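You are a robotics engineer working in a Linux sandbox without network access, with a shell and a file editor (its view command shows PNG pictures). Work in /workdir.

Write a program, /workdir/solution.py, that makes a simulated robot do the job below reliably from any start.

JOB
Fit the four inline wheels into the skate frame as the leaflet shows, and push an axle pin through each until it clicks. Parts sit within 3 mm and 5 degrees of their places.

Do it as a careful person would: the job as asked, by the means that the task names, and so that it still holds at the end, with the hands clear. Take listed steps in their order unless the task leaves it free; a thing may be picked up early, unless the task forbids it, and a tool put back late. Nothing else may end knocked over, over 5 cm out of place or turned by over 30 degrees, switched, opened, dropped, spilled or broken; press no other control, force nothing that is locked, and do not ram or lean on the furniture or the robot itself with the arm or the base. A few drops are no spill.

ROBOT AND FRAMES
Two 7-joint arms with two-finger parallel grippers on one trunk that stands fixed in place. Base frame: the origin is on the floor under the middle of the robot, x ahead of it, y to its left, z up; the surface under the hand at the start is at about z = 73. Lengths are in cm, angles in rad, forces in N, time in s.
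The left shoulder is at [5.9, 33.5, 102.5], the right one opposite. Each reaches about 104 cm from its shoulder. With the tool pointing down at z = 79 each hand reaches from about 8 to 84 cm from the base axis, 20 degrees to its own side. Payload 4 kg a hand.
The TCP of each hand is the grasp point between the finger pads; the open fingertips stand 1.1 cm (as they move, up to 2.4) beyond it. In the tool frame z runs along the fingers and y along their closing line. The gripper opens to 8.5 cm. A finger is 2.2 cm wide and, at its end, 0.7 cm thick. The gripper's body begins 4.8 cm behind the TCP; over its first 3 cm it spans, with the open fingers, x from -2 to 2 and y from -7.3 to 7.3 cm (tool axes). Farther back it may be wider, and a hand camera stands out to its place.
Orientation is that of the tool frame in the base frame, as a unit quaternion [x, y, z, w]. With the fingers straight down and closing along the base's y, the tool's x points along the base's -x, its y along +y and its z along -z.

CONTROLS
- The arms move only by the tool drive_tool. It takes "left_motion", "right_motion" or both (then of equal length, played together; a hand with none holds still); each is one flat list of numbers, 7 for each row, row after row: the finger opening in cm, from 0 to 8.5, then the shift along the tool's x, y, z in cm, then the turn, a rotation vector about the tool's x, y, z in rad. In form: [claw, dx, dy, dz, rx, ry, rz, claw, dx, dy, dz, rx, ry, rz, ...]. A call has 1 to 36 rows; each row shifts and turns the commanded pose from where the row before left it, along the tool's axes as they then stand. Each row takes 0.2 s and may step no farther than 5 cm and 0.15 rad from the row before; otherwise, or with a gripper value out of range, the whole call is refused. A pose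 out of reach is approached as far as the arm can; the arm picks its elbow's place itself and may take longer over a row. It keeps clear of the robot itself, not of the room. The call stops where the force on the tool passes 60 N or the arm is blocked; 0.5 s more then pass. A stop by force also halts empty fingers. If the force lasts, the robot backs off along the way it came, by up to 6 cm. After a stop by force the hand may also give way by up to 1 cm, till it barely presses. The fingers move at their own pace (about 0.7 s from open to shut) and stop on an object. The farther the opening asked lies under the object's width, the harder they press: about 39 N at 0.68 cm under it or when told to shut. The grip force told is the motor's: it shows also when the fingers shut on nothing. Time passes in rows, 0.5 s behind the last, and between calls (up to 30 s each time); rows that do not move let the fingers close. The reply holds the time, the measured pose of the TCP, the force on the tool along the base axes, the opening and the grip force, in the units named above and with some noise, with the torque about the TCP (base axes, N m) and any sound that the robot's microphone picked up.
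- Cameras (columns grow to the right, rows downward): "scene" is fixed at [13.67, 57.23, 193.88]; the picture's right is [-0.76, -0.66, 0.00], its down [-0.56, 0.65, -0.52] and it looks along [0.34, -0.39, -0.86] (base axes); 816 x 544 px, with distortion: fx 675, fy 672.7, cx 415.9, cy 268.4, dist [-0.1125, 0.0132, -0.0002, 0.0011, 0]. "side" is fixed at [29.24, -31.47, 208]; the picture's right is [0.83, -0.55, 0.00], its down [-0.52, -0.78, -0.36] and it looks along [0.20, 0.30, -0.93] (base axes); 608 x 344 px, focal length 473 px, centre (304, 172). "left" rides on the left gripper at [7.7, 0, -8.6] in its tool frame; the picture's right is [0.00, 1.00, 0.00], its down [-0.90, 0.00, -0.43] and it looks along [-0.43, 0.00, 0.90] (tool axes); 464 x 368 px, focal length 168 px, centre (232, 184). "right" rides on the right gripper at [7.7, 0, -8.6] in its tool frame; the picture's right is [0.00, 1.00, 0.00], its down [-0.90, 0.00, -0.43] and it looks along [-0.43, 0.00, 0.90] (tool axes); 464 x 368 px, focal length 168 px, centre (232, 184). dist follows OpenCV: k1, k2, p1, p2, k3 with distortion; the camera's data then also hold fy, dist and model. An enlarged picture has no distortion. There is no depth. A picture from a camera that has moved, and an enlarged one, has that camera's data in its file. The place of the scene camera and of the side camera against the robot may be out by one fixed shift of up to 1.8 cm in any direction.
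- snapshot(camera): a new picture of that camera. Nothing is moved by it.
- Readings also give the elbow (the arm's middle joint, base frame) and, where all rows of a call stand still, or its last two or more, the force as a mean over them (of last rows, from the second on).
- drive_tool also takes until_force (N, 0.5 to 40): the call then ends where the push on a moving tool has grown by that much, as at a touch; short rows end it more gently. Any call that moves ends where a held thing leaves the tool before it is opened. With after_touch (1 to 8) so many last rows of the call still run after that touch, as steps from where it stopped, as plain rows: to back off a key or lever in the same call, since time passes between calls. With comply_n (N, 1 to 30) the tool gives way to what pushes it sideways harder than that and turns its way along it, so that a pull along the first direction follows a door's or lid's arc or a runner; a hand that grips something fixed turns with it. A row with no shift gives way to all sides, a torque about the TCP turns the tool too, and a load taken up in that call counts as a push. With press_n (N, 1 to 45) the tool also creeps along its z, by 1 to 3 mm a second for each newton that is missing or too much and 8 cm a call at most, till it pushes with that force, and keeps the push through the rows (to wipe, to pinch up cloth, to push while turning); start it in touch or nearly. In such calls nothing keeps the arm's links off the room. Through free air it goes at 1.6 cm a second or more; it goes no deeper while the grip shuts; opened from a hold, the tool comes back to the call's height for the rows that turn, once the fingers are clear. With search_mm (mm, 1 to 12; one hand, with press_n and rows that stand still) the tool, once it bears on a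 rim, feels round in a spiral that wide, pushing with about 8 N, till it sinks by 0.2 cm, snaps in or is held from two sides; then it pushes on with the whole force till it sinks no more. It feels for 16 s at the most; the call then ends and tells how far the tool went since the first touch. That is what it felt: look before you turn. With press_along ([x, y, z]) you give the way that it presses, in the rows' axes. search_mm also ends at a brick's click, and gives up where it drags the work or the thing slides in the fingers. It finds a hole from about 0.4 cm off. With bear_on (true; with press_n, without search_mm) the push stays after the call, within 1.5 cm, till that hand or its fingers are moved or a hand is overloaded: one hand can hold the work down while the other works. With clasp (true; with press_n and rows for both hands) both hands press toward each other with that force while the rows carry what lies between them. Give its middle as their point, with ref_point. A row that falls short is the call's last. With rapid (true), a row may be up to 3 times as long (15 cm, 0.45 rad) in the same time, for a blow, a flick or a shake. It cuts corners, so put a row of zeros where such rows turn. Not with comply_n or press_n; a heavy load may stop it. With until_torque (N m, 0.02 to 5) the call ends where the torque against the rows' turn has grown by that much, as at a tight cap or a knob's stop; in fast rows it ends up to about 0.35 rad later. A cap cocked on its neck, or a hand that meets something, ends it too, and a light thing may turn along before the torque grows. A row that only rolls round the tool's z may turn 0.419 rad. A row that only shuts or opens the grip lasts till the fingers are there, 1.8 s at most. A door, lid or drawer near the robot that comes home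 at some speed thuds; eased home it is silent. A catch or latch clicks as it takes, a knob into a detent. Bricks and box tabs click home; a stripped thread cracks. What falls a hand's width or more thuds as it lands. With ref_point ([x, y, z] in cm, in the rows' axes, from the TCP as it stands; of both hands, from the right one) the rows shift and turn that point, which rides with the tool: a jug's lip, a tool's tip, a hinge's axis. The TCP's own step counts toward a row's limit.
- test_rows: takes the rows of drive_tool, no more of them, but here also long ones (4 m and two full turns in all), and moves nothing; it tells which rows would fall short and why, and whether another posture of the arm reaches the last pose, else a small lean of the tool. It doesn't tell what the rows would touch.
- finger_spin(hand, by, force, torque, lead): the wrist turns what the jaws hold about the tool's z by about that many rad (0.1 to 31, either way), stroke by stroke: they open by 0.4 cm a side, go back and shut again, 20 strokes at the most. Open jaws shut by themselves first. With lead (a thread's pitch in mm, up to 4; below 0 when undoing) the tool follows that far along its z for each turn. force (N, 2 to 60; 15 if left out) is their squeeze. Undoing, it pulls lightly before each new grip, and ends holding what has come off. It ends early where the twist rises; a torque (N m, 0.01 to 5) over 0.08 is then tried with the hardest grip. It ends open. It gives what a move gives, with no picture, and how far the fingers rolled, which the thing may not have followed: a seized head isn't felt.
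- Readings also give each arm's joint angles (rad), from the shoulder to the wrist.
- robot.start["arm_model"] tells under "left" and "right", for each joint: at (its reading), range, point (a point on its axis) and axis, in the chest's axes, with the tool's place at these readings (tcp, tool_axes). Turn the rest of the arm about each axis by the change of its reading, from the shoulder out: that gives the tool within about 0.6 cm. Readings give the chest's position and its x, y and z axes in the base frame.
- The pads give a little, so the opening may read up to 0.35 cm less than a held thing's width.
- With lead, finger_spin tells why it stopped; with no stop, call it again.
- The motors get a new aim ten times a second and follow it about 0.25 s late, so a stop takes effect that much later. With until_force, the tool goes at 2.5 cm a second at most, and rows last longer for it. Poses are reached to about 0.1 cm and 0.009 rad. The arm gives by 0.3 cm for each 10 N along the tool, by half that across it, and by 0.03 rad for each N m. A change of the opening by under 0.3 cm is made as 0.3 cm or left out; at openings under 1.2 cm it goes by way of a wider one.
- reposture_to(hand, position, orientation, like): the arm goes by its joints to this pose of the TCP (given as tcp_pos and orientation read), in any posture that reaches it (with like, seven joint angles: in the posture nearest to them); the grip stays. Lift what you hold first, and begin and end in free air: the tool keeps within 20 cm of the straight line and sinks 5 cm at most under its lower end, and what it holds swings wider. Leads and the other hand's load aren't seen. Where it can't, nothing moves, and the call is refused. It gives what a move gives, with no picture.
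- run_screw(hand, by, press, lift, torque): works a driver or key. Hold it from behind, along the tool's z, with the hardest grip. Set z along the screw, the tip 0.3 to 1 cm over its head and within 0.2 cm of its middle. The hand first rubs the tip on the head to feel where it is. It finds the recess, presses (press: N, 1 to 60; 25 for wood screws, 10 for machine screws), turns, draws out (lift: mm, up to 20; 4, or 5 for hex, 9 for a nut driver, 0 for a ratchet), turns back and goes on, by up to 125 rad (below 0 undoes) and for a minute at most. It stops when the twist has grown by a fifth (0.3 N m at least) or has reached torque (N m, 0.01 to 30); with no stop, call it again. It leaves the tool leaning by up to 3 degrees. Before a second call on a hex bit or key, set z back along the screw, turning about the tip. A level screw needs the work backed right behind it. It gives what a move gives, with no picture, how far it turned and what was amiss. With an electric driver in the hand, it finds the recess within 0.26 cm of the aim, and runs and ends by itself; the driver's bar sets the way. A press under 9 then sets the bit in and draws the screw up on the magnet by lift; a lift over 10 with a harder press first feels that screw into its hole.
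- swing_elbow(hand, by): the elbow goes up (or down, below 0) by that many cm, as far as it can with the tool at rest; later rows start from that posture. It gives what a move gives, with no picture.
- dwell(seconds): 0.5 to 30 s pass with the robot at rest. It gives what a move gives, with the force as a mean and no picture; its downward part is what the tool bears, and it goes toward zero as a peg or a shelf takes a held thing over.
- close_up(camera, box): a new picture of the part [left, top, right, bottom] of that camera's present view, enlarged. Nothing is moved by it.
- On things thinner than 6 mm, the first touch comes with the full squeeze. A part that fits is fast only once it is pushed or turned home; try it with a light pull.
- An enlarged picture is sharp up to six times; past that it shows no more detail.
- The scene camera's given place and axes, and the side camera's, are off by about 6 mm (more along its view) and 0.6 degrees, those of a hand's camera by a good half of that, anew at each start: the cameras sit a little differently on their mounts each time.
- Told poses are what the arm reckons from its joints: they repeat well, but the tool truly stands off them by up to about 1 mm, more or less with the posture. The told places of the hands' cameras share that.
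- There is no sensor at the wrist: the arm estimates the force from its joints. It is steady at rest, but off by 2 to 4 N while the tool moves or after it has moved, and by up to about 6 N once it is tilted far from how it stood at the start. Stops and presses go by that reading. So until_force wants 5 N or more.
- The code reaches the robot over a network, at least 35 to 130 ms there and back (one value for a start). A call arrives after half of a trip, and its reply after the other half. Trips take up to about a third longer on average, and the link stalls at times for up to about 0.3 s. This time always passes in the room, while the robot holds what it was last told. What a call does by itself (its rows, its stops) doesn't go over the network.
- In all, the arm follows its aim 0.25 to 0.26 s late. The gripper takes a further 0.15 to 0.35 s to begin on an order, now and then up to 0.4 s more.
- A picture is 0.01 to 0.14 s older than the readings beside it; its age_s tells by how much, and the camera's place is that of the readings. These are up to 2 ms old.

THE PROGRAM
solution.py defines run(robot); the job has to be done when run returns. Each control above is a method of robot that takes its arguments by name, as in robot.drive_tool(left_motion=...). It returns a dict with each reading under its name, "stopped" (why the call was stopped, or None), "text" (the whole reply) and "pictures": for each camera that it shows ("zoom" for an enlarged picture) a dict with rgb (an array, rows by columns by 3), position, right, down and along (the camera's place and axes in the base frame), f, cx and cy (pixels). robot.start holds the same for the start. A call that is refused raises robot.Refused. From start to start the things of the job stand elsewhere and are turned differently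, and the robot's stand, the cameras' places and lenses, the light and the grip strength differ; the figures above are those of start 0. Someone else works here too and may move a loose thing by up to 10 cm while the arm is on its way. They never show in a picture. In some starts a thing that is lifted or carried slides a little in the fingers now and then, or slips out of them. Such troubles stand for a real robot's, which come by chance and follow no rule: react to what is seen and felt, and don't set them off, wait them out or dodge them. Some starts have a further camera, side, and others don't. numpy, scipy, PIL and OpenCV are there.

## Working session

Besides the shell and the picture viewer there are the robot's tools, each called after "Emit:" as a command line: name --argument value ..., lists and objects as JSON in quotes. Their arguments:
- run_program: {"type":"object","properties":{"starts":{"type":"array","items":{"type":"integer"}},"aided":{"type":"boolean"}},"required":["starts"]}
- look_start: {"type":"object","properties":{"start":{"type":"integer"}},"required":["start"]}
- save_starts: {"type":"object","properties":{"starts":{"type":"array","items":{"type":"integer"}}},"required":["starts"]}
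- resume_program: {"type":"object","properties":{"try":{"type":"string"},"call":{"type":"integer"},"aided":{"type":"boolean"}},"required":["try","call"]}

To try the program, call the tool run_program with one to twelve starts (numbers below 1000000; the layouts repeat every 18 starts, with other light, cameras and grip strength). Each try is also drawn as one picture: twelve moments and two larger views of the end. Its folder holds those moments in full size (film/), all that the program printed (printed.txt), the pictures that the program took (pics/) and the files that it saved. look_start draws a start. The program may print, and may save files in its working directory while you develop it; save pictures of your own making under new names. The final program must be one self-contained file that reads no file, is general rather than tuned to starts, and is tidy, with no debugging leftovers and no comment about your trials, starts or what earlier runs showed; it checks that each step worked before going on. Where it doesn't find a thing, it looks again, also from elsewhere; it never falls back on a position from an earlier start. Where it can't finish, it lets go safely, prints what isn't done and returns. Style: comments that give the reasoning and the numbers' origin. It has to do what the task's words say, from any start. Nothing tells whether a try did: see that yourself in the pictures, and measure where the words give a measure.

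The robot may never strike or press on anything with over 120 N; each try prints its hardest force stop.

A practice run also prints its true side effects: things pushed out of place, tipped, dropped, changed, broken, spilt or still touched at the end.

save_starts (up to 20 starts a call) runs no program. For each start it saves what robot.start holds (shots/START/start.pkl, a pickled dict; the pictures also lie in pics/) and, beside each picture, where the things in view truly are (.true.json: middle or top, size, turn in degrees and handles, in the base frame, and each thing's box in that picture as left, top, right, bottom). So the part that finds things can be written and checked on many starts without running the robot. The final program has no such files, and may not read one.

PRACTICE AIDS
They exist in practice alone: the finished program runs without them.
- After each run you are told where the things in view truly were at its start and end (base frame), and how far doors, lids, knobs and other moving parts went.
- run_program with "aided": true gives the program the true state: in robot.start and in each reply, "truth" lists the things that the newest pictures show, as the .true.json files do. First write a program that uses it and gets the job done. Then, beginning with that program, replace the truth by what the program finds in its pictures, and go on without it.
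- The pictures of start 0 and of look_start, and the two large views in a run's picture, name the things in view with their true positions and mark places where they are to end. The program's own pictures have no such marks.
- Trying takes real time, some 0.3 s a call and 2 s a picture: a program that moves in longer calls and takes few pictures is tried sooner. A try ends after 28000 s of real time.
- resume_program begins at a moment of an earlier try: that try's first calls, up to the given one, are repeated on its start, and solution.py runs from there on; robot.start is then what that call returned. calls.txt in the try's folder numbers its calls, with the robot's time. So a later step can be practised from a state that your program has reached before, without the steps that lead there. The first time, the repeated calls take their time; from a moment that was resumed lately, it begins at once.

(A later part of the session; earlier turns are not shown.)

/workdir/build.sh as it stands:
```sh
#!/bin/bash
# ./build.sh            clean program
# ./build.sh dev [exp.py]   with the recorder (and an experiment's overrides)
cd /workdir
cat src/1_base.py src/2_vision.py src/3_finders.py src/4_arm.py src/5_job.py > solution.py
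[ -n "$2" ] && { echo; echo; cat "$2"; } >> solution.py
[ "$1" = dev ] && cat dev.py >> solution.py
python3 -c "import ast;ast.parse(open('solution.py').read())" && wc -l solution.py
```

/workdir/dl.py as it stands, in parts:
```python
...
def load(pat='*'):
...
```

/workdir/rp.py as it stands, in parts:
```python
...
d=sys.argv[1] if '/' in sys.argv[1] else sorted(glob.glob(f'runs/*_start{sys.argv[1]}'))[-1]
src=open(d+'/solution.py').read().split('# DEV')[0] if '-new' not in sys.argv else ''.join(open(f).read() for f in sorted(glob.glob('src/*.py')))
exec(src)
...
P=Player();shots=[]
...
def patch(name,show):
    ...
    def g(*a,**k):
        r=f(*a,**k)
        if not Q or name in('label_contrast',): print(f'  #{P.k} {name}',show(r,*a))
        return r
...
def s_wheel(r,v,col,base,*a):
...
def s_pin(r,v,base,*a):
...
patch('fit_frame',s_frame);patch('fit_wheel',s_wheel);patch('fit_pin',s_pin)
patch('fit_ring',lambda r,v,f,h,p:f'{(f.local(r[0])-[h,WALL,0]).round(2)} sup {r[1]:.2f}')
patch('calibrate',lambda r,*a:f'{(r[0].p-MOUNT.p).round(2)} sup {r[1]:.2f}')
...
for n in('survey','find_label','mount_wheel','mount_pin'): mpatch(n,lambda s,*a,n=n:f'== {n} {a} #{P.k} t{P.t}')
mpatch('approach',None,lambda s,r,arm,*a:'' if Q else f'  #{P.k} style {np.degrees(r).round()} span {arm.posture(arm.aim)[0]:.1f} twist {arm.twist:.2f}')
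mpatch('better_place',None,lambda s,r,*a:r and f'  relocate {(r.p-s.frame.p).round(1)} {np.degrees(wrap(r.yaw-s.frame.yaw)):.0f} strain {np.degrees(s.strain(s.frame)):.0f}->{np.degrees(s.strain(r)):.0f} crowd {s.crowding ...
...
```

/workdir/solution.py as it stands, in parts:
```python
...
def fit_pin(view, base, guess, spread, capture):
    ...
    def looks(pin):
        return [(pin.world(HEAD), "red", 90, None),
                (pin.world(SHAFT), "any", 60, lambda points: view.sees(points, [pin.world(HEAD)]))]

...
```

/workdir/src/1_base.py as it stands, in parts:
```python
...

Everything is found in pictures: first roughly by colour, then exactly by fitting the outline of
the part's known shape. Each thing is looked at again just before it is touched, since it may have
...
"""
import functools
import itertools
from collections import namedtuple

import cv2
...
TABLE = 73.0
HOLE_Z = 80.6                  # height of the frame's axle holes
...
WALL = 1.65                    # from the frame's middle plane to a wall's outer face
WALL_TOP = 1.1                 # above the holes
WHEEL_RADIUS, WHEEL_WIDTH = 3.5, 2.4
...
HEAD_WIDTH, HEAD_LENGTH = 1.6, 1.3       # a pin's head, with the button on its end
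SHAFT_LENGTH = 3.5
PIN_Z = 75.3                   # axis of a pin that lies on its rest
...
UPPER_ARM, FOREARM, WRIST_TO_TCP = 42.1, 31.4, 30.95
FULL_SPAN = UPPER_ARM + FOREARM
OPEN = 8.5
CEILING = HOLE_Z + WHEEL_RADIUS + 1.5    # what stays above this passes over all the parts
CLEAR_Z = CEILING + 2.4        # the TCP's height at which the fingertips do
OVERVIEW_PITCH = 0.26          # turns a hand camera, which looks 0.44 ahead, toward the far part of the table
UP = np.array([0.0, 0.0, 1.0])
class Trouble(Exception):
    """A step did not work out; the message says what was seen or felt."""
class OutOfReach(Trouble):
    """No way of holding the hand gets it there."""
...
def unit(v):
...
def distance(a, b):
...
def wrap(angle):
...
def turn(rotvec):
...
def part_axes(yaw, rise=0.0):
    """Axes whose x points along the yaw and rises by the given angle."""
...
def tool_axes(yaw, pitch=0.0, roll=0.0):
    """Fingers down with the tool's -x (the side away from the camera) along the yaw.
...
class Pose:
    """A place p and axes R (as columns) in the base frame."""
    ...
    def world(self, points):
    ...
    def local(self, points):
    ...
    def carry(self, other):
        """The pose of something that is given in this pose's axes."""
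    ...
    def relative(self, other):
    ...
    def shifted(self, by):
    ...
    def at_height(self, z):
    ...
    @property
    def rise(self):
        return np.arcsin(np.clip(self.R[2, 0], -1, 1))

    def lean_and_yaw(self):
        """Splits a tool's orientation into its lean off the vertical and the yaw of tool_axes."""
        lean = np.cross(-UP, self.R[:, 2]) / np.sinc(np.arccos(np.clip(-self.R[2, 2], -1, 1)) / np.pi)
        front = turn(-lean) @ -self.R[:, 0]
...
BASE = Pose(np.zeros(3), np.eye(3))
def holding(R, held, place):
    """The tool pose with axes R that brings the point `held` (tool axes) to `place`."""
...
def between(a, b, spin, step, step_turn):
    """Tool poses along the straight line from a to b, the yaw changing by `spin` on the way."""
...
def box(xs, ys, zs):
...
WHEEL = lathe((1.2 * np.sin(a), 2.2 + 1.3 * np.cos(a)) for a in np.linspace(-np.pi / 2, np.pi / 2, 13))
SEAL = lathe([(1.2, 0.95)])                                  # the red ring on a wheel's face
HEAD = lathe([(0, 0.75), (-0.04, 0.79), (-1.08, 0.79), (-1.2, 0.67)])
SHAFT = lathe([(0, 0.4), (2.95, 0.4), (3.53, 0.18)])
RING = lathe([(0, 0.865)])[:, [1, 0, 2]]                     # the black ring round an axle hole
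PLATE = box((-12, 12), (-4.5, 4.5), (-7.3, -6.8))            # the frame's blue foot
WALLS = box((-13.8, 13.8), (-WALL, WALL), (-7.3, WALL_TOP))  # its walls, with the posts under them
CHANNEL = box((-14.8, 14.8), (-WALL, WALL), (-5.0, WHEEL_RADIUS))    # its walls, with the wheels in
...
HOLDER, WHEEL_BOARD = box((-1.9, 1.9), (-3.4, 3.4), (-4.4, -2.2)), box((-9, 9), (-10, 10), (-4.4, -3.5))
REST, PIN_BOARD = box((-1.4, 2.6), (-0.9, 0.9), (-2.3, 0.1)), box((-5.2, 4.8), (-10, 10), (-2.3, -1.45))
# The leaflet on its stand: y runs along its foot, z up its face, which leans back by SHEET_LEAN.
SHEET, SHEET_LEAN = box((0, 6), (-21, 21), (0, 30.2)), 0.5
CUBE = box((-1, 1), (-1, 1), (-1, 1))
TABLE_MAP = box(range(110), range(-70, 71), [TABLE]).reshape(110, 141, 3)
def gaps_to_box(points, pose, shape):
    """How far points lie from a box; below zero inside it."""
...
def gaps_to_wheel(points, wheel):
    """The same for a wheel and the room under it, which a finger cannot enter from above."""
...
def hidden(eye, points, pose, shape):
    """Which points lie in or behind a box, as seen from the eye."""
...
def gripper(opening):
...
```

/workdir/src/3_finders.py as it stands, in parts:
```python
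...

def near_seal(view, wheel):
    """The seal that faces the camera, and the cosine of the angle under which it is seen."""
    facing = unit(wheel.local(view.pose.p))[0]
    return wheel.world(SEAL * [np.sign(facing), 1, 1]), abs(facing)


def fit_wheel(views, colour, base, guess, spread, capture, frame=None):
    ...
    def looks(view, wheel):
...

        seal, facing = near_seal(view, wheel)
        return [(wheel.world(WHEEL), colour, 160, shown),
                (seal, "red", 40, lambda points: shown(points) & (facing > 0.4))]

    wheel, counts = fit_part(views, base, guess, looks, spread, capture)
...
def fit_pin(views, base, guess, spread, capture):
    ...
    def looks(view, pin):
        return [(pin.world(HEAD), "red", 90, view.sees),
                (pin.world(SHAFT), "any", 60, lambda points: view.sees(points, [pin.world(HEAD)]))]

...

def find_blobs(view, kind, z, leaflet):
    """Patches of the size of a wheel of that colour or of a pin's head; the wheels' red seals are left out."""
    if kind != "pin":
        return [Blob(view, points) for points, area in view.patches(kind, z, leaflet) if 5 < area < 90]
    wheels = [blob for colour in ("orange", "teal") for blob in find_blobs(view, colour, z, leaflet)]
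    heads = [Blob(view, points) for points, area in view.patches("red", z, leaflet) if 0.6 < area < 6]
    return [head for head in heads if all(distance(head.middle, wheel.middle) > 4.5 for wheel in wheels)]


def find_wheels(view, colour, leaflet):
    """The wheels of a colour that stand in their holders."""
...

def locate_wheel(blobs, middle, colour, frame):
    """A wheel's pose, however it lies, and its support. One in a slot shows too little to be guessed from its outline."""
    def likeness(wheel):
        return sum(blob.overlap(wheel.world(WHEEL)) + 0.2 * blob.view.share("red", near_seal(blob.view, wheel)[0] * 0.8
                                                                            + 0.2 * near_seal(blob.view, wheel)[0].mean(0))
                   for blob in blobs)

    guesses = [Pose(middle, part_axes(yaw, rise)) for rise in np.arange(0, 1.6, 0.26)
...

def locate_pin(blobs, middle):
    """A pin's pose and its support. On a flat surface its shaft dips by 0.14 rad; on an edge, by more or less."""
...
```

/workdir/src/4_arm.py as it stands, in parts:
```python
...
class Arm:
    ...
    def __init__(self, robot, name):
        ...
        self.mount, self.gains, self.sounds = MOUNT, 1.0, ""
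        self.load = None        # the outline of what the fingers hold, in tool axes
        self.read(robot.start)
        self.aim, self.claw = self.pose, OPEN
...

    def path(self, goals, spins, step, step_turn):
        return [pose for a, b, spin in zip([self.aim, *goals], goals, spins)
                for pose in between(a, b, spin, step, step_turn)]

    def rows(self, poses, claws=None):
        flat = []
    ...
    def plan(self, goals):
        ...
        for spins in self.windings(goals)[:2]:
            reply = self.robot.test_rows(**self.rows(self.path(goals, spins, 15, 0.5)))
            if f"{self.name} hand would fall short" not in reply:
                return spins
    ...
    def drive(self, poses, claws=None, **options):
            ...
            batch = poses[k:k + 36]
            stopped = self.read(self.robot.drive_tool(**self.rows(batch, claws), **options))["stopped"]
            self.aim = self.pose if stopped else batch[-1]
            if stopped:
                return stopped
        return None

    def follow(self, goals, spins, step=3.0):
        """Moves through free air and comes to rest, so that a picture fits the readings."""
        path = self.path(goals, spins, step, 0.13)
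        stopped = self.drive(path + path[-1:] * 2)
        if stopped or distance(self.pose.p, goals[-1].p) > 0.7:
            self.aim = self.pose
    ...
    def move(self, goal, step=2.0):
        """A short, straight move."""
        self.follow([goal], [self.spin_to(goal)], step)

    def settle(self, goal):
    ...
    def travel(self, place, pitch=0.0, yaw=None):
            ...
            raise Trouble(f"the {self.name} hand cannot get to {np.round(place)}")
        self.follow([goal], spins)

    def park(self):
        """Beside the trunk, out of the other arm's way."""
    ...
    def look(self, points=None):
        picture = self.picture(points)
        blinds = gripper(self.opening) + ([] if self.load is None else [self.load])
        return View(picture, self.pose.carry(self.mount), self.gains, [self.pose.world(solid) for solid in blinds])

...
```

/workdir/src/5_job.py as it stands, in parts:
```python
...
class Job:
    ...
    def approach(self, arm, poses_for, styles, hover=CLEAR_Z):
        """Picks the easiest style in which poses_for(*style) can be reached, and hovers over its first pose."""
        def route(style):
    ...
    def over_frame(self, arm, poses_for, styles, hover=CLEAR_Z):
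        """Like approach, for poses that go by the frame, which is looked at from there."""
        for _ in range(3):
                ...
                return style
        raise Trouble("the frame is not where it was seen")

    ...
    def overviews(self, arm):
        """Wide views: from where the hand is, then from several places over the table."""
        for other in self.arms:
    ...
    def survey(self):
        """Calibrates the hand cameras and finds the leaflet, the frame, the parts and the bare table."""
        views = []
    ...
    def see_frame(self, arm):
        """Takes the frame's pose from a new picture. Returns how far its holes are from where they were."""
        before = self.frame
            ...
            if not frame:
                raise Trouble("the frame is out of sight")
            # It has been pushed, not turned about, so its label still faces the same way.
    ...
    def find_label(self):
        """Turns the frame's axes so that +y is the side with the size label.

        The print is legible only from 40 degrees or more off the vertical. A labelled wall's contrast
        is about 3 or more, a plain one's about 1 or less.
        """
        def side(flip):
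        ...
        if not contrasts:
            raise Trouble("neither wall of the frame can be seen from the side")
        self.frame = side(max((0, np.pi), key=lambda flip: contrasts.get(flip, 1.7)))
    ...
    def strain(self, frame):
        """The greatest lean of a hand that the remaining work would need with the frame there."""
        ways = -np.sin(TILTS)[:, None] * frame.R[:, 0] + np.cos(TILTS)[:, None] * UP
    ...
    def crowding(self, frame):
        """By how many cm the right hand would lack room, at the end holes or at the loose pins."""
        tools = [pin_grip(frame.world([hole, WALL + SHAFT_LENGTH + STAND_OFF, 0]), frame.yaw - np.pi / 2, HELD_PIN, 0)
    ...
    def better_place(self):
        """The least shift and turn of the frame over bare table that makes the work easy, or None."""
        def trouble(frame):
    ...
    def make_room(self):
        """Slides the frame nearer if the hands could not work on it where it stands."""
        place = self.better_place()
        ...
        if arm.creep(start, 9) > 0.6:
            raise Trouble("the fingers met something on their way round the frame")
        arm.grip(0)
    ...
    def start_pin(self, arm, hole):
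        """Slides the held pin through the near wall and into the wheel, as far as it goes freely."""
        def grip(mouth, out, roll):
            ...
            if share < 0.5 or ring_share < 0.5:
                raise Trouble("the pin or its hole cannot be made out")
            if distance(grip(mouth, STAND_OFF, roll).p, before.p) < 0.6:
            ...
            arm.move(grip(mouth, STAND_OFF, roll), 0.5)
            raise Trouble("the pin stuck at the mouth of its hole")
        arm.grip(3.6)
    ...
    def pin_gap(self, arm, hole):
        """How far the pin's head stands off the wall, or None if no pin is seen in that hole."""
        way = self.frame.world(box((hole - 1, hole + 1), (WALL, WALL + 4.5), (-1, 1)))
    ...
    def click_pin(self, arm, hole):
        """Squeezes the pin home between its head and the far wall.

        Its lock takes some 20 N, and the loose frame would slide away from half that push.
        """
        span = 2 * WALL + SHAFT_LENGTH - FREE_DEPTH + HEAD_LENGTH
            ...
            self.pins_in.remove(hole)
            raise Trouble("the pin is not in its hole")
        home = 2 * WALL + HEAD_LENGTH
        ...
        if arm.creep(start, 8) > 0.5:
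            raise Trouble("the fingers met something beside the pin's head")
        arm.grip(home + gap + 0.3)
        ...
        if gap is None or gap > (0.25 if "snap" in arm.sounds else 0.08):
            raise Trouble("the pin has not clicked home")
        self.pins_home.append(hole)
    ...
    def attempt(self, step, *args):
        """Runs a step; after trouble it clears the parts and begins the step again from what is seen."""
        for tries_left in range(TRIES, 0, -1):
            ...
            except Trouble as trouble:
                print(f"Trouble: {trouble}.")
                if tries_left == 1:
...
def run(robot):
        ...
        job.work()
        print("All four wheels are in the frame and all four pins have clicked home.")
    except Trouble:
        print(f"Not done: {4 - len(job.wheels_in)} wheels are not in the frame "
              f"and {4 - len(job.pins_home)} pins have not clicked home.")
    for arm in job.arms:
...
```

```bash
cd /workdir && python3 - <<'E'
def sub(f,a,b):
    s=open(f).read(); assert a in s,(f,a); open(f,'w').write(s.replace(a,b,1))
F='src/3_finders.py'
sub(F,'''def near_seal(view, wheel):
    """The seal that faces the camera, and the cosine of the angle under which it is seen."""
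    facing = unit(wheel.local(view.pose.p))[0]
    return wheel.world(SEAL * [np.sign(facing), 1, 1]), abs(facing)
''','''def near_seal(view, wheel, size=1.0):
    """The seal that faces the camera."""
    return wheel.world(SEAL * [np.sign(wheel.local(view.pose.p)[0]), size, size])
''')
sub(F,'''        seal, facing = near_seal(view, wheel)
        return [(wheel.world(WHEEL), colour, 160, shown),
                (seal, "red", 40, lambda points: shown(points) & (facing > 0.4))]
''','''        facing = abs(unit(wheel.local(view.pose.p))[0]) > 0.4
        return [(wheel.world(WHEEL), colour, 160, shown),
                (near_seal(view, wheel), "red", 40, lambda points: shown(points) & facing)]
''')
sub(F,'''        return sum(blob.overlap(wheel.world(WHEEL)) + 0.2 * blob.view.share("red", near_seal(blob.view, wheel)[0] * 0.8
                                                                            + 0.2 * near_seal(blob.view, wheel)[0].mean(0))
                   for blob in blobs)
''','''        return sum(blob.overlap(wheel.world(WHEEL)) + 0.2 * blob.view.share("red", near_seal(blob.view, wheel, 0.8))
                   for blob in blobs)
''')
sub(F,'(pin.world(HEAD), "red", 90, view.sees),\n                (pin.world(SHAFT)','(pin.world(HEAD), "red", 90, None),\n                (pin.world(SHAFT)')
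s=open(F).read();a=s.index('def find_blobs');b=s.index('def find_wheels')
open(F,'w').write(s[:a]+'''def find_blobs(view, kind, z, leaflet):
    """Patches that could be a pin's head (2 cm2 from above) or a wheel of that colour (14 to 38 cm2), if partly hidden."""
    colour, least, most = ("red", 0.6, 6) if kind == "pin" else (kind, 5, 90)
    return [Blob(view, points) for points, area in view.patches(colour, z, leaflet) if least < area < most]


'''+s[b:])
sub('src/1_base.py','box((-1.4, 2.6), (-0.9, 0.9), (-2.3, 0.1))','box((0.2, 2.6), (-0.9, 0.9), (-2.3, 0.1))')

A='src/4_arm.py'
sub(A,'''        self.load = None        # the outline of what the fingers hold, in tool axes
''','''        self.load = None        # the Grip with which the fingers hold a part
''')
sub(A,'''            self.aim = self.pose if stopped else batch[-1]
            if stopped:''','''            self.aim = self.pose if stopped else batch[-1]
            if self.load and self.opening < 0.6:
                self.load = None
                self.robot.dwell(seconds=2)      # for the part to come to rest
                raise Trouble(f"the part has slipped out of the {self.name} hand")
            if stopped:''')
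sub(A,'''    def follow(self, goals, spins, step=3.0):
        """Moves through free air and comes to rest, so that a picture fits the readings."""
        path = self.path(goals, spins, step, 0.13)
        stopped = self.drive(path + path[-1:] * 2)
        if stopped or distance(self.pose.p, goals[-1].p) > 0.7:''','''    def follow(self, path):
        """Moves through free air and comes to rest, so that a picture fits the readings."""
        stopped = self.drive(path + path[-1:] * 2)
        if stopped or distance(self.pose.p, path[-1].p) > 0.7:''')
sub(A,'''        self.follow([goal], [self.spin_to(goal)], step)
''','''        self.follow(between(self.aim, goal, self.spin_to(goal), step, 0.13))
''')
sub(A,'''    def path(self, goals, spins, step, step_turn):
        return [pose for a, b, spin in zip([self.aim, *goals], goals, spins)
                for pose in between(a, b, spin, step, step_turn)]

''','')
sub(A,'''            reply = self.robot.test_rows(**self.rows(self.path(goals, spins, 15, 0.5)))
            if f"{self.name} hand would fall short" not in reply:''','''            path = [pose for leg in zip([self.aim, *goals], goals, spins) for pose in between(*leg, 15, 0.5)]
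            if f"{self.name} hand would fall short" not in self.robot.test_rows(**self.rows(path)):''')
sub(A,'''    def rise(self):
        """Goes straight up till the fingers and their load clear all the parts."""
        height = CLEAR_Z + (0 if self.load is None else max(0, self.load[:, 2].max() - 2.4))
        if self.aim.p[2] < height - 0.3:
            self.move(self.aim.at_height(height))
''','''    def lifted(self, pose):
        """That pose, raised if need be till the hand and its load clear all the parts."""
        lowest = (HAND_BALLS[:, :3] @ pose.R[2] - HAND_BALLS[:, 3]).min()
        if self.load:
            lowest = min(lowest, (self.load.outline() @ pose.R[2]).min())
        return pose.at_height(max(pose.p[2], CLEAR_Z, CEILING - lowest))

    def rise(self):
        if self.lifted(self.aim).p[2] > self.aim.p[2] + 0.3:
            self.move(self.lifted(self.aim))

    def cruise(self, goal, spin):
        self.follow([self.lifted(pose) for pose in between(self.aim, goal, spin, 3.0, 0.13)])
''')
sub(A,'''        self.follow([goal], spins)

    def park''','''        self.cruise(goal, spins[0])

    def park''')
sub(A,'''        blinds = gripper(self.opening) + ([] if self.load is None else [self.load])
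''','''        blinds = gripper(self.opening) + ([self.load.outline()] if self.load else [])
''')
sub(A,'''            stopped = self.read(self.robot.drive_tool(**self.rows(batch, claws), **options))["stopped"]''','''            stopped = self.read(self.robot.drive_tool(**self.rows(batch, claws), **options))["stopped"]''')
sub('src/1_base.py','from collections import namedtuple\n','from dataclasses import dataclass\n')
E
cat > src/5_grips.py <<'E'


# ---------------------------------------------------------------- ways to hold things

TILTS = np.radians(np.arange(-40, 41, 4))       # the far end of the table is reached only with a leaning hand
EITHER_WAY = list(itertools.product((0, np.pi), TILTS))
# Parts as they are mostly held, in tool axes. The fingertips reach to a wheel's middle, so that it can
# slide a little and stay. A pin's head is taken from behind the rails of its rest, its tip in the camera's view.
HELD_WHEEL = Pose([0, 0, 2.3], tool_axes(np.pi / 2).T)
HELD_PIN = Pose([-1.15, 0, 1.2], tool_axes(0).T)


@dataclass
class Grip:
    """A way to take a part."""
    tool: Pose
    held: Pose          # the part in tool axes, once the fingers have shut
    shape: np.ndarray
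    width: float        # of the part between the pads
    opening: float      # of the fingers as they come down
    price: float        # how awkward it is, in radians of lean

    def outline(self):
        return self.held.world(self.shape)


def laying(place, yaw, held, roll):
    """The tool pose that has a held part at a place, its axis level along the yaw; it may roll about that axis."""
    return holding(part_axes(yaw) @ turn([roll, 0, 0]) @ held.R.T, held.p, place)


def reaching_round(point, axes, width, aside, below):
    """The tool pose whose pads, shut to a width, have the point `aside` from their middle and end `below` under it."""
    lowest = min((pad(width, side) @ axes[2]).min() for side in (-1, 1))
    return holding(axes, np.array([aside, 0, (lowest + below - aside * axes[2, 0]) / axes[2, 2]]), point)


def face_grips(wheel):
    """Closing on the faces of a wheel that leans by up to 0.6 rad, the fingers set it upright on its lowest point.

    The shallower grip is for a wheel that has to be drawn out of a wrong slot.
    """
    if abs(wheel.rise) > 0.62:
        return []
    upright = Pose(wheel.p + 2.2 * (UP - part_axes(wheel.yaw, wheel.rise)[:, 2]), part_axes(wheel.yaw))
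    opening = round(min(OPEN, 5 + 8.8 * abs(wheel.R[2, 0])), 1)
    grips = []
    for (flip, tilt), less in itertools.product(EITHER_WAY, (0, 1.5)):
        tool = laying(upright.p, upright.yaw + flip, HELD_WHEEL.shifted([0, 0, less]), tilt)
        grips.append(Grip(tool, tool.relative(upright), WHEEL, WHEEL_WIDTH, opening, 0.4 * less))
    return grips


def tyre_grips(wheel):
    """A wheel that lies is taken across its tyre, with the pads 0.2 cm off the table.

    To stand it up the hand has to turn by a right angle, so the more it leans now, the less it leans over the slot.
    """
    grips = []
    for yaw, pitch in itertools.product(wheel.yaw + np.arange(24) * np.pi / 12, np.radians(np.arange(-45, 46, 10))):
        axes = tool_axes(yaw, pitch)
        to_camera, across, along = wheel.R[:, 0] @ axes
        if abs(across) < 0.1:
            lean = np.arcsin(abs(along))
            camera_low = max(0, lean - 1) if to_camera * along < 0 else 0
            tool = reaching_round(wheel.p, axes, 2 * WHEEL_RADIUS, 0.35 * np.sin(pitch), WHEEL_WIDTH / 2 - 0.2)
            grips.append(Grip(tool, tool.relative(wheel), WHEEL, 2 * WHEEL_RADIUS, OPEN, 1 + 2 * lean + 2 * camera_low))
    return grips


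def pin_grips(pin):
    """By its head: deep on its rest, and with the pads 0.1 cm off the ground where it lies on something flat.

    With the pin level, the hand must not lean over the frame by more than 0.3 rad nor its camera hang too low.
    """
    grips = []
    for pitch, roll, opening in itertools.product((-0.2, 0, 0.2, 0.4, 0.6), (-0.2, -0.1, 0, 0.1, 0.2), (3.6, 2.6)):
        if -0.3 < pitch - pin.rise < 0.8:
            for aside, below in ((-0.55, 1.25), (0.75 * np.sin(pitch) - 0.2, HEAD_WIDTH / 2 - 0.1)):
                tool = reaching_round(pin.world([-0.6, 0, 0]), tool_axes(pin.yaw, pitch, roll), HEAD_WIDTH, aside, below)
                price = 0.5 * abs(pitch - pin.rise) + abs(roll) + 0.15 * (3.6 - opening) + 0.6 * (1.25 - below)
                grips.append(Grip(tool, tool.relative(pin), HEAD, HEAD_WIDTH, opening, price))
    return grips


def pinch_grip(frame, hole, opening, flip, tilt):
    """The tool pose with one pad on the far wall and the other facing the pin's head.

    The pin's tip has to come 0.2 cm out of the far wall. So the hand rolls a little: the near
    fingertip is level with the pin's axis, and the far one bears on the wall 0.5 cm above it.
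    """
    axes = tool_axes(frame.yaw + flip, tilt) @ turn([0.11 * np.cos(flip), 0, 0])
    return holding(axes, np.array([0, 0, fingertip(opening) + 0.25]), frame.world([hole, opening / 2 - WALL, 0]))
E
git mv 2>/dev/null; mv src/5_job.py old/v1/5_job_b.py
cat > src/6_job.py <<'E'


# ---------------------------------------------------------------- the job

# The leaflet's steps 2 and 3: orange wheels into the end slots, then teal ones between them.
COLOUR_AT = {SLOTS[0]: "orange", SLOTS[3]: "orange", SLOTS[1]: "teal", SLOTS[2]: "teal"}
EASY_TILT = 0.45
STAND_OFF = 0.9             # of a pin's tip from the wall, for the last look
FREE_DEPTH = 2.05           # a pin slides in this far before its lock begins to resist
TRIES = 12


def on_board(parts, stand, board):
    """What loose parts stand in, as poses with their boxes, and the board under them if all four are known."""
    fixtures = [(part, stand) for part in parts]
    if len(parts) == 4:
        fixtures.append((Pose(np.mean([part.p for part in parts], axis=0), parts[0].R), board))
    return fixtures


class Job:
    def __init__(self, robot):
        self.robot = robot
        self.arms = self.left, self.right = Arm(robot, "left"), Arm(robot, "right")
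        self.leaflet = self.frame = self.bare = None
        self.loose = {"orange": [], "teal": [], "pin": []}      # where the loose parts were last seen
        self.fixtures, self.failed_grips = [], []
        self.wheels_in, self.pins_in, self.pins_home = [], [], []       # by their holes

    # ---- reaching

    def gaps(self, points, frame, holes):
        """How far points lie from the table and all that stands on it, with the frame there and wheels at those holes."""
        boxes = [(frame, WALLS), (frame, PLATE), (self.leaflet, SHEET), *self.fixtures]
        wheels = self.loose["orange"] + self.loose["teal"] + [slot(frame, hole) for hole in holes]
        return np.min([points[:, 2] - TABLE, *(gaps_to_box(points, *thing) for thing in boxes),
                       *(gaps_to_wheel(points, wheel) for wheel in wheels)], axis=0)

    def hand_room(self, tool, frame, holes):
        return (self.gaps(tool.world(HAND_BALLS[:, :3]), frame, holes) - HAND_BALLS[:, 3]).min()

    def finger_room(self, tool, *openings):
        points = np.concatenate([finger_points(opening) for opening in openings])
        return self.gaps(tool.world(points), self.frame, self.wheels_in).min()

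    def make_way_for(self, arm):
        for other in self.arms:
            if other is not arm:
                other.park()
        arm.rise()

    def approach(self, arm, poses_for, styles, drawback=lambda *style: 0):
        """Picks the easiest style in which poses_for(*style) can be reached, and hovers over its first pose."""
        def route(style):
            poses = poses_for(*style)
            return [arm.lifted(poses[0]), *poses]

        def cost(style):
            poses = route(style)
            spans, twists = np.transpose([arm.posture(pose) for pose in poses])
            if spans.max() > FULL_SPAN - 0.8:
                return np.inf
            room = min(self.hand_room(pose, self.frame, self.wheels_in) for pose in poses)
            # In radians of lean: a nearly straight arm is soft, and a wrist near its stop has no play.
            return (np.linalg.norm(poses[1].lean_and_yaw()[0]) + 0.06 * max(0, spans.max() - 69)
                    + max(0, abs(twists - np.pi).max() - 2.7) + 0.015 * abs(twists[0] - arm.twist)
                    + 0.1 * max(0, 2.5 - room) + drawback(*style)) if room > 0.5 else np.inf

        self.make_way_for(arm)
        for price, style in sorted(((cost(style), style) for style in styles), key=lambda option: option[0])[:12]:
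            spins = arm.plan(route(style)) if price < np.inf else None
            if spins:
                arm.cruise(route(style)[0], spins[0])
                return style
        raise OutOfReach(f"the {arm.name} hand finds no way to its goal")

    def over_frame(self, arm, poses_for, styles):
        """Like approach, for poses that go by the frame, which is looked at from there."""
        for _ in range(3):
            style = self.approach(arm, poses_for, styles)
            if self.see_frame(arm) < 1.5:
                return style
        raise Trouble("the frame is not where it was seen")

    # ---- looking about

    def overviews(self, arm):
        """Wide views: from where the hand is, then from several places over the table."""
        self.make_way_for(arm)
        yield arm.look()
        for x, y in ((55, 24), (56, 2), (52, 44), (50, -16), (64, 22)):
            arm.travel([x, y * arm.side, 104], OVERVIEW_PITCH, 0.0)
            yield arm.look()

    def survey(self):
        """Calibrates the hand cameras and finds the leaflet, the frame, the parts and the bare table."""
        views = []
        for arm in self.arms:
            arm.calibrate([[55, y * arm.side, 104] for y in (24, 32, 18)])
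            arm.gains = white_balance(arm.picture())
            views.append(arm.look())
        scene = self.robot.snapshot(camera="scene")["pictures"]["scene"]
        self.leaflet, _ = find_leaflet([*views, View(scene, gains=white_balance(scene))])
        self.bare = np.any([(sample(view.mask("wood"), view.project(TABLE_MAP)) > 0.5)
                            & view.inside(view.project(TABLE_MAP)) & view.sees(TABLE_MAP) for view in views], axis=0)
        for colour in ("orange", "teal"):
            self.loose[colour] = find_wheels(views[0], colour, self.leaflet)[:2]
        wheels = self.loose["orange"] + self.loose["teal"]
        # A wide view shows the red heads; which way the shafts point takes an enlarged one.
        heads = [blob.middle + 4 * CUBE for blob in find_blobs(views[1], "pin", PIN_Z, self.leaflet)
                 if all(distance(blob.middle, wheel.p) > 5 for wheel in wheels)]
        self.loose["pin"] = find_pins(self.right.look(np.concatenate(heads)), self.leaflet)[:4] if heads else []
        self.fixtures = on_board(wheels, HOLDER, WHEEL_BOARD) + on_board(self.loose["pin"], REST, PIN_BOARD)
        self.frame = self.frame_in(itertools.chain(views, self.overviews(self.left)))

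    def frame_in(self, views):
        for view in views:
            frame = find_frame(view, self.leaflet)
            if frame:
                return frame
        raise Trouble("the frame is out of sight")

    def see_frame(self, arm):
        """Takes the frame's pose from a new picture. Returns how far its holes are from where they were."""
        before = self.frame
        view = arm.look(before.world(np.r_[PLATE, CHANNEL]))
        frame, share = fit_frame(view, before, 0.6, [hole for hole in SLOTS if hole not in self.pins_in])
        if share < 0.62:
            frame = self.frame_in(self.overviews(arm))
            # It has been pushed, not turned about, so its label still faces the same way.
            self.frame = Pose(frame.p, part_axes(before.yaw + wrap(2 * (frame.yaw - before.yaw)) / 2))
            return np.inf
        self.frame = frame
        holes = box(SLOTS, [0], [0])
        return distance(frame.world(holes), before.world(holes)).max()

    def find_label(self):
        """Turns the frame's axes so that +y is the side with the size label.

        The print is legible only from 40 degrees or more off the vertical. A labelled wall's contrast
        is about 3 or more, a plain one's about 1 or less.
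        """
        def side(flip):
            return Pose(self.frame.p, part_axes(self.frame.yaw + flip))

        def vantage(flip, out):
            return [Pose(side(flip).world([0, out, CLEAR_Z - HOLE_Z]), tool_axes(side(flip).yaw - np.pi / 2))]

        contrasts = {}
        for arm in (self.left, self.right, self.left):
            styles = [(flip, out) for flip in (0, np.pi) if flip not in contrasts for out in (15, 17)]
            if not styles:
                break
            try:
                flip, _ = self.over_frame(arm, vantage, styles)
            except OutOfReach:
                continue
            view = arm.look(side(flip).world(box((-4, 4), [WALL], (-4, -2))))
            contrasts[flip] = label_contrast(view, side(flip))
            if not 1.2 < contrasts[flip] < 2.4:
                break
        if not contrasts:
            raise Trouble("neither wall of the frame can be seen from the side")
        self.frame = side(max((0, np.pi), key=lambda flip: contrasts.get(flip, 1.7)))

    # ---- finding parts that have fallen or been moved

    def known(self, kind):
        """The outlines of the parts of a kind that are accounted for, loose or fitted."""
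        if kind == "pin":
            return ([pin.world(1.2 * HEAD) for pin in self.loose[kind]]
                    + [self.frame.world(box((hole - 1, hole + 1), (WALL, WALL + 1.5), (-1, 1))) for hole in self.pins_in])
        fitted = [slot(self.frame, hole) for hole in self.wheels_in if COLOUR_AT[hole] == kind]
        return [wheel.world(1.1 * WHEEL) for wheel in self.loose[kind] + fitted]

    def search(self, arm, kind):
        """Looks about until all the parts of a kind are accounted for, or there is nowhere left to look."""
        def complete():
            return len(self.known(kind)) >= (4 if kind == "pin" else 2)

        if complete():
            return
        self.see_frame(arm)
        tried = []
        for view in self.overviews(arm):
            view.blinds += self.known(kind)
            places = [blob.middle for blob in find_blobs(view, kind, TABLE + 2, self.leaflet)]
            for place in sorted(places, key=lambda place: distance(place, self.frame.p)):
                if all(distance(place, other) > 1.5 for other in tried):
                    tried.append(place)
                    with contextlib.suppress(OutOfReach):
                        self.examine(arm, kind, place)
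                    if complete():
                        return

    def two_views(self, arm, place):
        """Enlarged views of a place from well apart, with the frame as little in the way as may be."""
        def vantage(yaw, tilt):
            return [holding(tool_axes(yaw, tilt), np.array([2, 0, 15]), place)]

        def drawback(*style):
            eye = vantage(*style)[0].world(MOUNT.p)
            return (hidden(eye, place + box((-2, 0, 2), (-2, 0, 2), [-1]), self.frame, CHANNEL).mean()
                    + 2 * any(distance(eye, view.pose.p) < 9 for view in views))

        views = []
        for _ in range(2):
            self.approach(arm, vantage, itertools.product(np.arange(0, 6.2, 0.4), (-0.5, -0.25, 0, 0.25, 0.5)), drawback)
            views.append(arm.look(place + 5.5 * CUBE))
        return views

    def examine(self, arm, kind, place):
        """Notes a part near that place, if there is one: as fitted if it is in its place, else as the next to take."""
        views = self.two_views(arm, place)
        for view in views:
            view.blinds += self.known(kind)
        blobs, middle = match_blobs(views, kind, place, self.leaflet)
        if not blobs:
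            return
        if kind == "pin":
            part, share = locate_pin(blobs, middle)
            along, out, up = self.frame.local(middle)
            holes = [hole for hole in SLOTS if np.hypot(along - hole, up) < 0.7 and 0 < out < WALL + SHAFT_LENGTH]
        else:
            part, share = locate_wheel(blobs, middle, kind, self.frame)
            holes = [hole for hole in SLOTS if COLOUR_AT[hole] == kind and share > 0.5
                     and distance(slot(self.frame, hole).p, part.p) < 0.4]
        fitted = self.pins_in if kind == "pin" else self.wheels_in
        if holes:
            fitted += [hole for hole in holes if hole not in fitted]
        elif share > 0.5 and part.p[2] > TABLE:
            self.loose[kind].insert(0, part)

    # ---- moving the frame within reach

    def strain(self, frame):
        """The greatest lean of a hand that the remaining work would need with the frame there."""
        ways = -np.sin(TILTS)[:, None] * frame.R[:, 0] + np.cos(TILTS)[:, None] * UP
        needs = [(self.left, [hole, 0, CEILING + WHEEL_RADIUS - HOLE_Z], HELD_WHEEL.p[2])
                 for hole in SLOTS if hole not in self.wheels_in]
        needs += [(self.right, [hole, out, CLEAR_Z - HELD_PIN.p[2] - HOLE_Z], HELD_PIN.p[2])
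                  for hole in SLOTS if hole not in self.pins_home for out in (0, 7)]
        worst = 0.0
        for arm, place, lever in needs:      # each cm that even the best lean leaves wanting counts as 0.5 rad
            spans = distance(frame.world(place) + (lever + WRIST_TO_TCP) * ways, arm.shoulder)
            worst = max(worst, (abs(TILTS) + 0.5 * np.maximum(0, spans - (FULL_SPAN - 2))).min())
        return worst

    def crowding(self, frame):
        """By how many cm the right hand would lack room, at the end holes or at the loose pins."""
        tools = [laying(frame.world([hole, WALL + SHAFT_LENGTH + STAND_OFF, 0]), frame.yaw - np.pi / 2, HELD_PIN, 0)
                 for hole in (SLOTS[0], SLOTS[3])]
        tools += [laying(pin.p, pin.yaw, HELD_PIN, 0) for pin in self.loose["pin"]]
        return max(0, 1.5 - min(self.hand_room(tool, frame, SLOTS) for tool in tools))

    def better_place(self):
        """The least shift and turn of the frame over bare table that makes the work easy, or None."""
        def trouble(frame):
            return 40 * max(0, self.strain(frame) - 0.8 * EASY_TILT) + 4 * self.crowding(frame)

        if self.strain(self.frame) < EASY_TILT and self.crowding(self.frame) < 0.7:
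            return None
        self.bare |= (abs(self.frame.local(TABLE_MAP)[..., :2]) < (15, 6.5)).all(-1)
        free = ndimage.binary_erosion(ndimage.binary_closing(self.bare))
        for part in itertools.chain(*self.loose.values()):
            free &= distance(TABLE_MAP[..., :2], part.p[:2]) > 4
        foot = box(np.linspace(-13, 13, 14), np.linspace(-5, 5, 6), [0])
        options = []
        for dx, dy, spin in box(np.arange(-12, 12.1, 1.5), np.arange(-12, 12.1, 1.5), np.arange(-0.45, 0.46, 0.15)):
            way = [Pose(self.frame.p + s * np.array([dx, dy, 0]), part_axes(self.frame.yaw + s * spin)) for s in (0.5, 1)]
            cells = np.concatenate([frame.world(foot) for frame in way]) - TABLE_MAP[0, 0]
            if ndimage.map_coordinates(free, cells.T[:2], order=0).all():
                options.append((trouble(way[1]) + 0.4 * np.hypot(dx, dy) + 3 * abs(spin), way[1]))
        price, place = min(options, key=lambda option: option[0], default=(np.inf, None))
        return place if price < trouble(self.frame) - 0.5 else None

    def make_room(self):
        """Slides the frame nearer if the hands could not work on it where it stands."""
        place = self.better_place()
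        if not place:
            return
        arm = min((arm for arm in self.arms if not arm.load), key=lambda arm: distance(arm.shoulder, self.frame.p))

        def grips(flip, tilt):
            # Drawn up by 1.3 cm, the soft arm takes most of the frame's weight, so it slides without tipping.
            start, end = (holding(tool_axes(frame.yaw + flip, tilt), np.array([0, 0, 0.4]), frame.p)
                          for frame in (self.frame, place))
            return [start, start.shifted(1.3 * UP), end.shifted(1.3 * UP), end]

        arm.claw = 6.5
        start, *slide = grips(*self.over_frame(arm, grips, EITHER_WAY))
        arm.move(arm.lifted(start))
        if arm.creep(start, 9) > 0.6:
            raise Trouble("the fingers met something on their way round the frame")
        arm.grip(0)
        if abs(arm.opening - 2 * WALL) < 0.4:
            for goal in slide:
                if arm.drive(between(arm.aim, goal, arm.spin_to(goal), 0.4, 0.03) + [goal]):
                    break
        arm.grip(6.5)
        arm.aim = arm.pose
        arm.rise()
        self.frame = place
        self.see_frame(arm)

    # ---- taking parts

    def take(self, arm, kind):
        """Takes the next loose part of a kind, in the easiest way for which there is room."""
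        def drawback(grip):
            # The touch of a fingertip is harmless, so lack of room only counts against a grip.
            room = self.finger_room(grip.tool, grip.opening, grip.width)
            room_aside = self.finger_room(grip.tool.shifted(0.6 * UP), grip.opening)
            failures = sum(distance(grip.tool.world(5 * CUBE), tool.world(5 * CUBE)).max() < 1.5 for tool in self.failed_grips)
            return grip.price + 10 * max(0, -room) + max(0, 0.6 - room_aside) + failures

        name = kind if kind == "pin" else f"{kind} wheel"
        if not self.loose[kind]:
            raise Trouble(f"no loose {name} is in sight")
        part = seen = self.loose[kind].pop(0)
        grips = pin_grips(part) if kind == "pin" else face_grips(part) + tyre_grips(part)
        grip, = self.approach(arm, lambda grip: [grip.tool], [(grip,) for grip in grips], drawback)
        arm.grip(grip.opening)
        for capture in (1.0, 0.4):      # from the hover, and again with the fingertips just over the part
            if kind == "pin":
                view = arm.look(seen.world(np.r_[HEAD, SHAFT]))
                seen, share = fit_pin([view], BASE, seen, [0.5, 0.5, 0.05, 0.08, 0.01], 0.65 * capture)
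            else:
                view = arm.look(seen.world(1.3 * WHEEL))
                seen, share = fit_wheel([view], kind, BASE, seen, [1, 1, 0.05, 0.1, 0.02], capture, self.frame)
            if share < 0.5:
                raise Trouble(f"the {name} is not where it was seen")
            tool = seen.carry(part.relative(grip.tool))
            arm.settle(tool.shifted((3 if kind == "pin" else 4.4) * UP))
        self.failed_grips.append(tool)
        if arm.creep(tool, 8) > 0.35:
            raise Trouble(f"the fingers met something beside the {name}")
        arm.grip(0)
        closed = arm.opening
        if abs(closed - grip.width) > 0.3:
            arm.grip(grip.opening)
            raise Trouble(f"the fingers shut to {closed:.1f} cm, not on the {name}'s {grip.width} cm")
        self.failed_grips.clear()
        arm.load = replace(grip, tool=tool)
        arm.rise()

    def put_back(self, arm):
        """Sets the held part down where it was taken."""
        grip = arm.load
        self.approach(arm, lambda: [grip.tool], [()])
        arm.move(grip.tool.shifted(4.4 * UP))
        arm.creep(grip.tool, 6)
        arm.release(grip.opening)
        arm.rise()

    # ---- wheels

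    def hover_over_slot(self, arm, hole):
        def poses(flip, tilt):
            return [laying(slot(self.frame, hole).p + 7 * UP, self.frame.yaw + np.pi / 2 + flip, HELD_WHEEL, tilt)]

        self.over_frame(arm, poses, EITHER_WAY)

    def seat_wheel(self, arm, hole):
        """Lowers the wheel between the walls until the fingers nearly touch; the slot's cradle centres it as it sinks."""
        def seat(flip, roll):
            return laying(slot(self.frame, hole).p, self.frame.yaw + np.pi / 2 + flip, grip.held, roll)

        grip, above = arm.load, (WALL_TOP + WHEEL_RADIUS + 0.7) * UP
        self.hover_over_slot(arm, hole)
        view = arm.look(arm.pose.world(grip.held.world(1.3 * WHEEL)))
        view.blinds = []
        held, share = fit_wheel([view], COLOUR_AT[hole], arm.pose, grip.held, [0.5, 0.05, 0.5, 0.05, 0.05], 1.2)
        if share < 0.5:
            raise Trouble("the wheel cannot be made out in the fingers")
        grip.held = held
        styles = [style for style in itertools.product((0, np.pi), np.radians(np.arange(-180, 180, 4)))
                  if abs(seat(*style).R[2, 1]) < 0.04 and seat(*style).R[2, 2] < 0.2]      # with the closing line level
        tool = seat(*self.approach(arm, lambda *style: [seat(*style).shifted(by) for by in (above, 2 * UP)], styles))
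        opening = grip.width + 0.8
        height = next(h for h in np.arange(0.05, 9, 0.15) if self.finger_room(tool.shifted(h * UP), grip.width, opening) > 0.2)
        arm.settle(tool.shifted(above))
        if arm.creep(tool.shifted(height * UP), 8) > 0.9:
            raise Trouble("the wheel stuck above its seat")
        arm.release(opening)
        arm.rise()

    def is_seated(self, arm, hole):
        arm.claw = 5.0
        self.hover_over_slot(arm, hole)
        place = slot(self.frame, hole)
        wheel, share = fit_wheel([arm.look(place.world(1.2 * WHEEL))], COLOUR_AT[hole], place, BASE,
                                 [0.1, 0.5, 0.5, 0.03, 0.03], 0.5, self.frame)
        return share > 0.5 and np.linalg.norm(wheel.p) < 0.4

    def mount_wheel(self, hole):
        arm = self.left
        if not arm.load:
            self.search(arm, COLOUR_AT[hole])
            if hole in self.wheels_in:
                return
            self.take(arm, COLOUR_AT[hole])
        self.seat_wheel(arm, hole)
        if not self.is_seated(arm, hole):
            raise Trouble("the wheel is not seen in its seat")
        self.wheels_in.append(hole)

    # ---- pins

    def start_pin(self, arm, hole):
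        """Slides the held pin through the near wall and into the wheel, as far as it goes freely."""
        def tool(mouth, out, roll):
            return laying(mouth + (SHAFT_LENGTH + out) * self.frame.R[:, 1], self.frame.yaw - np.pi / 2, grip.held, roll)

        def tools(roll):
            return [tool(self.frame.world([hole, WALL, 0]), out, roll) for out in (STAND_OFF, -FREE_DEPTH)]

        grip = arm.load
        roll, = self.over_frame(arm, tools, [(tilt,) for tilt in TILTS])
        for _ in range(3):      # looks again whenever the look has called for a large correction
            before = tools(roll)[0]
            arm.move(before.at_height(arm.aim.p[2]))
            arm.move(before)
            view = arm.look(np.r_[arm.pose.world(grip.outline()), self.frame.world(RING + [hole, WALL, 0])])
            held, share = fit_pin([view], arm.pose, grip.held, [0.3, 0.03, 0.3, 0.02, 0.1], 0.5)
            mouth, ring_share = fit_ring(view, self.frame, hole, arm.pose.carry(held))
            if share < 0.5 or ring_share < 0.5:
                raise Trouble("the pin or its hole cannot be made out")
            grip.held = held
            if distance(tool(mouth, STAND_OFF, roll).p, before.p) < 0.6:
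                break
        arm.settle(tool(mouth, 0.4, roll))
        arm.sounds = ""
        if arm.creep(tool(mouth, -FREE_DEPTH, roll), 8) > 0.7:
            arm.move(tool(mouth, STAND_OFF, roll), 0.5)
            raise Trouble("the pin stuck at the mouth of its hole")
        arm.release(3.6)
        self.pins_in.append(hole)
        arm.rise()

    def pin_gap(self, arm, hole):
        """How far the pin's head stands off the wall, or None if no pin is seen in that hole."""
        def looks(view, pin):
            return [(pin.world(HEAD), "red", 90, view.sees)]

        view = arm.look(self.frame.world(box((hole - 1, hole + 1), (WALL, WALL + 4.5), (-1, 1))))
        axis = self.frame.carry(Pose([hole, WALL, 0], part_axes(-np.pi / 2)))
        fits = [fit_part([view], axis, BASE.shifted([-gap, 0, 0]), looks, [0.5, 0.1, 0.03, 0.02, 0.02], 0.4)
                for gap in np.arange(0, 3.1, 0.6)]
        pin, counts = max(fits, key=lambda found: support(found[1]))
        return -pin.p[0] if support(counts) > 0.4 else None

    def click_pin(self, arm, hole):
        """Squeezes the pin home between its head and the far wall.

        Its lock takes some 20 N, and the loose frame would slide away from half that push.
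        """
        home = 2 * WALL + HEAD_LENGTH
        span = home + SHAFT_LENGTH - FREE_DEPTH
        arm.claw = OPEN
        style = self.over_frame(arm, lambda *style: [pinch_grip(self.frame, hole, span, *style)], EITHER_WAY)
        gap = self.pin_gap(arm, hole)
        if gap is None:
            self.pins_in.remove(hole)
            raise Trouble("the pin is not in its hole")
        start = pinch_grip(self.frame, hole, home + gap, *style)
        arm.claw = min(OPEN, home + gap + 1.5)
        arm.settle(start.shifted(4 * UP))
        if arm.creep(start, 8) > 0.5:
            raise Trouble("the fingers met something beside the pin's head")
        arm.grip(home + gap + 0.3)
        openings = list(np.repeat(np.linspace(home + gap, home, 6), 2))
        # The fingers press only as hard as they are asked to shut beyond what they hold.
        arm.drive([pinch_grip(self.frame, hole, opening, *style) for opening in openings],
                  [opening - 0.5 for opening in openings])
        arm.grip(0)
        arm.grip(home + 2.5)
        arm.rise()
        self.see_frame(arm)
        gap = self.pin_gap(arm, hole)
        if gap is None or gap > (0.25 if "snap" in arm.sounds else 0.08):
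            raise Trouble("the pin has not clicked home")
        self.pins_home.append(hole)

    def mount_pin(self, hole):
        arm = self.right
        if not arm.load and hole not in self.pins_in:
            self.search(arm, "pin")
        if hole not in self.pins_in:
            if not arm.load:
                self.take(arm, "pin")
            self.start_pin(arm, hole)
        self.click_pin(arm, hole)

    # ---- the whole

    def attempt(self, step, *args):
        """Runs a step; after trouble it clears the parts and begins the step again from what is seen."""
        troubles_in_hand = 0
        for _ in range(TRIES):
            try:
                for arm in self.arms:
                    arm.rise()
                    if arm.load and troubles_in_hand >= 3:      # a fresh grip may do better
                        self.put_back(arm)
                if args:
                    self.make_room()
                return step(*args)
            except (Trouble, self.robot.Refused) as trouble:
                print(f"Trouble: {trouble}.")
                troubles_in_hand = troubles_in_hand + 1 if self.left.load or self.right.load else 0
        raise Trouble("too many tries")

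    def work(self):
        self.attempt(self.survey)
        self.attempt(self.find_label)
        for hole in COLOUR_AT:
            self.attempt(self.mount_wheel, hole)
        for hole in SLOTS:
            self.attempt(self.mount_pin, hole)

    def withdraw(self):
        for arm in self.arms:
            if arm.load:
                self.put_back(arm)
            arm.park()


def run(robot):
    job = Job(robot)
    try:
        job.work()
        print("All four wheels are in the frame and all four pins have clicked home.")
    except Trouble:
        print(f"Not done: {4 - len(job.wheels_in)} wheels are not in the frame "
              f"and {4 - len(job.pins_home)} pins have not clicked home.")
    with contextlib.suppress(Trouble):
        job.attempt(job.withdraw)
E
python3 - <<'E'
def sub(f,a,b):
    s=open(f).read(); assert a in s,(f,a); open(f,'w').write(s.replace(a,b,1))
sub('src/1_base.py','import functools','import contextlib\nimport functools')
sub('src/1_base.py','import dataclass\n','import dataclass, replace\n')
sub('src/4_arm.py','''    def lifted(self''','''    def release(self, opening):
        self.load = None
        self.grip(opening)

    def lifted(self''')
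sub('build.sh','src/1_base.py src/2_vision.py src/3_finders.py src/4_arm.py src/5_job.py','src/*.py')
sub('rp.py','''patch('fit_ring\'''','''patch('locate_wheel',lambda r,b,m,col,f:s_wheel(r,None,col,BASE));patch('locate_pin',lambda r,*a:s_pin(r,None,BASE))
patch('fit_ring\'''')
sub('rp.py',"f'  #{P.k} style {np.degrees(r).round()} span","f'  #{P.k} style {(r[0].width,r[0].opening,round(float(r[0].price),2),np.degrees(r[0].tool.lean_and_yaw()[0]).round()) if r and isinstance(r[0],Grip) else np.degrees(r).round()} span")
sub('rp.py',"if not Q or name in('label_contrast',)","if (not Q or name in('label_contrast','locate_wheel','locate_pin')) and not sys._getframe(1).f_back.f_code.co_name.startswith(('locate','find_'+'frame')) and sys._getframe(1).f_code.co_name!='find_frame'")
E
tail -c 200 src/4_arm.py; head -5 src/4_arm.py; ./build.sh dev; grep -n -B3 "^# -----" solution.py | grep -c '^[0-9]*-$'; python3 -m pyflakes solution.py 2>/dev/null | head
```

```text
, new)["rgb"])}
            if place:
                mount, share = calibrate(pictures.values(), self.opening)
                if share > 0.85:
                    break
        self.mount = mount


# ---------------------------------------------------------------- one arm

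class Arm:
    """An arm with its hand camera. Rows shift the commanded pose, so that pose is kept as `aim`."""

1492 solution.py
11
```

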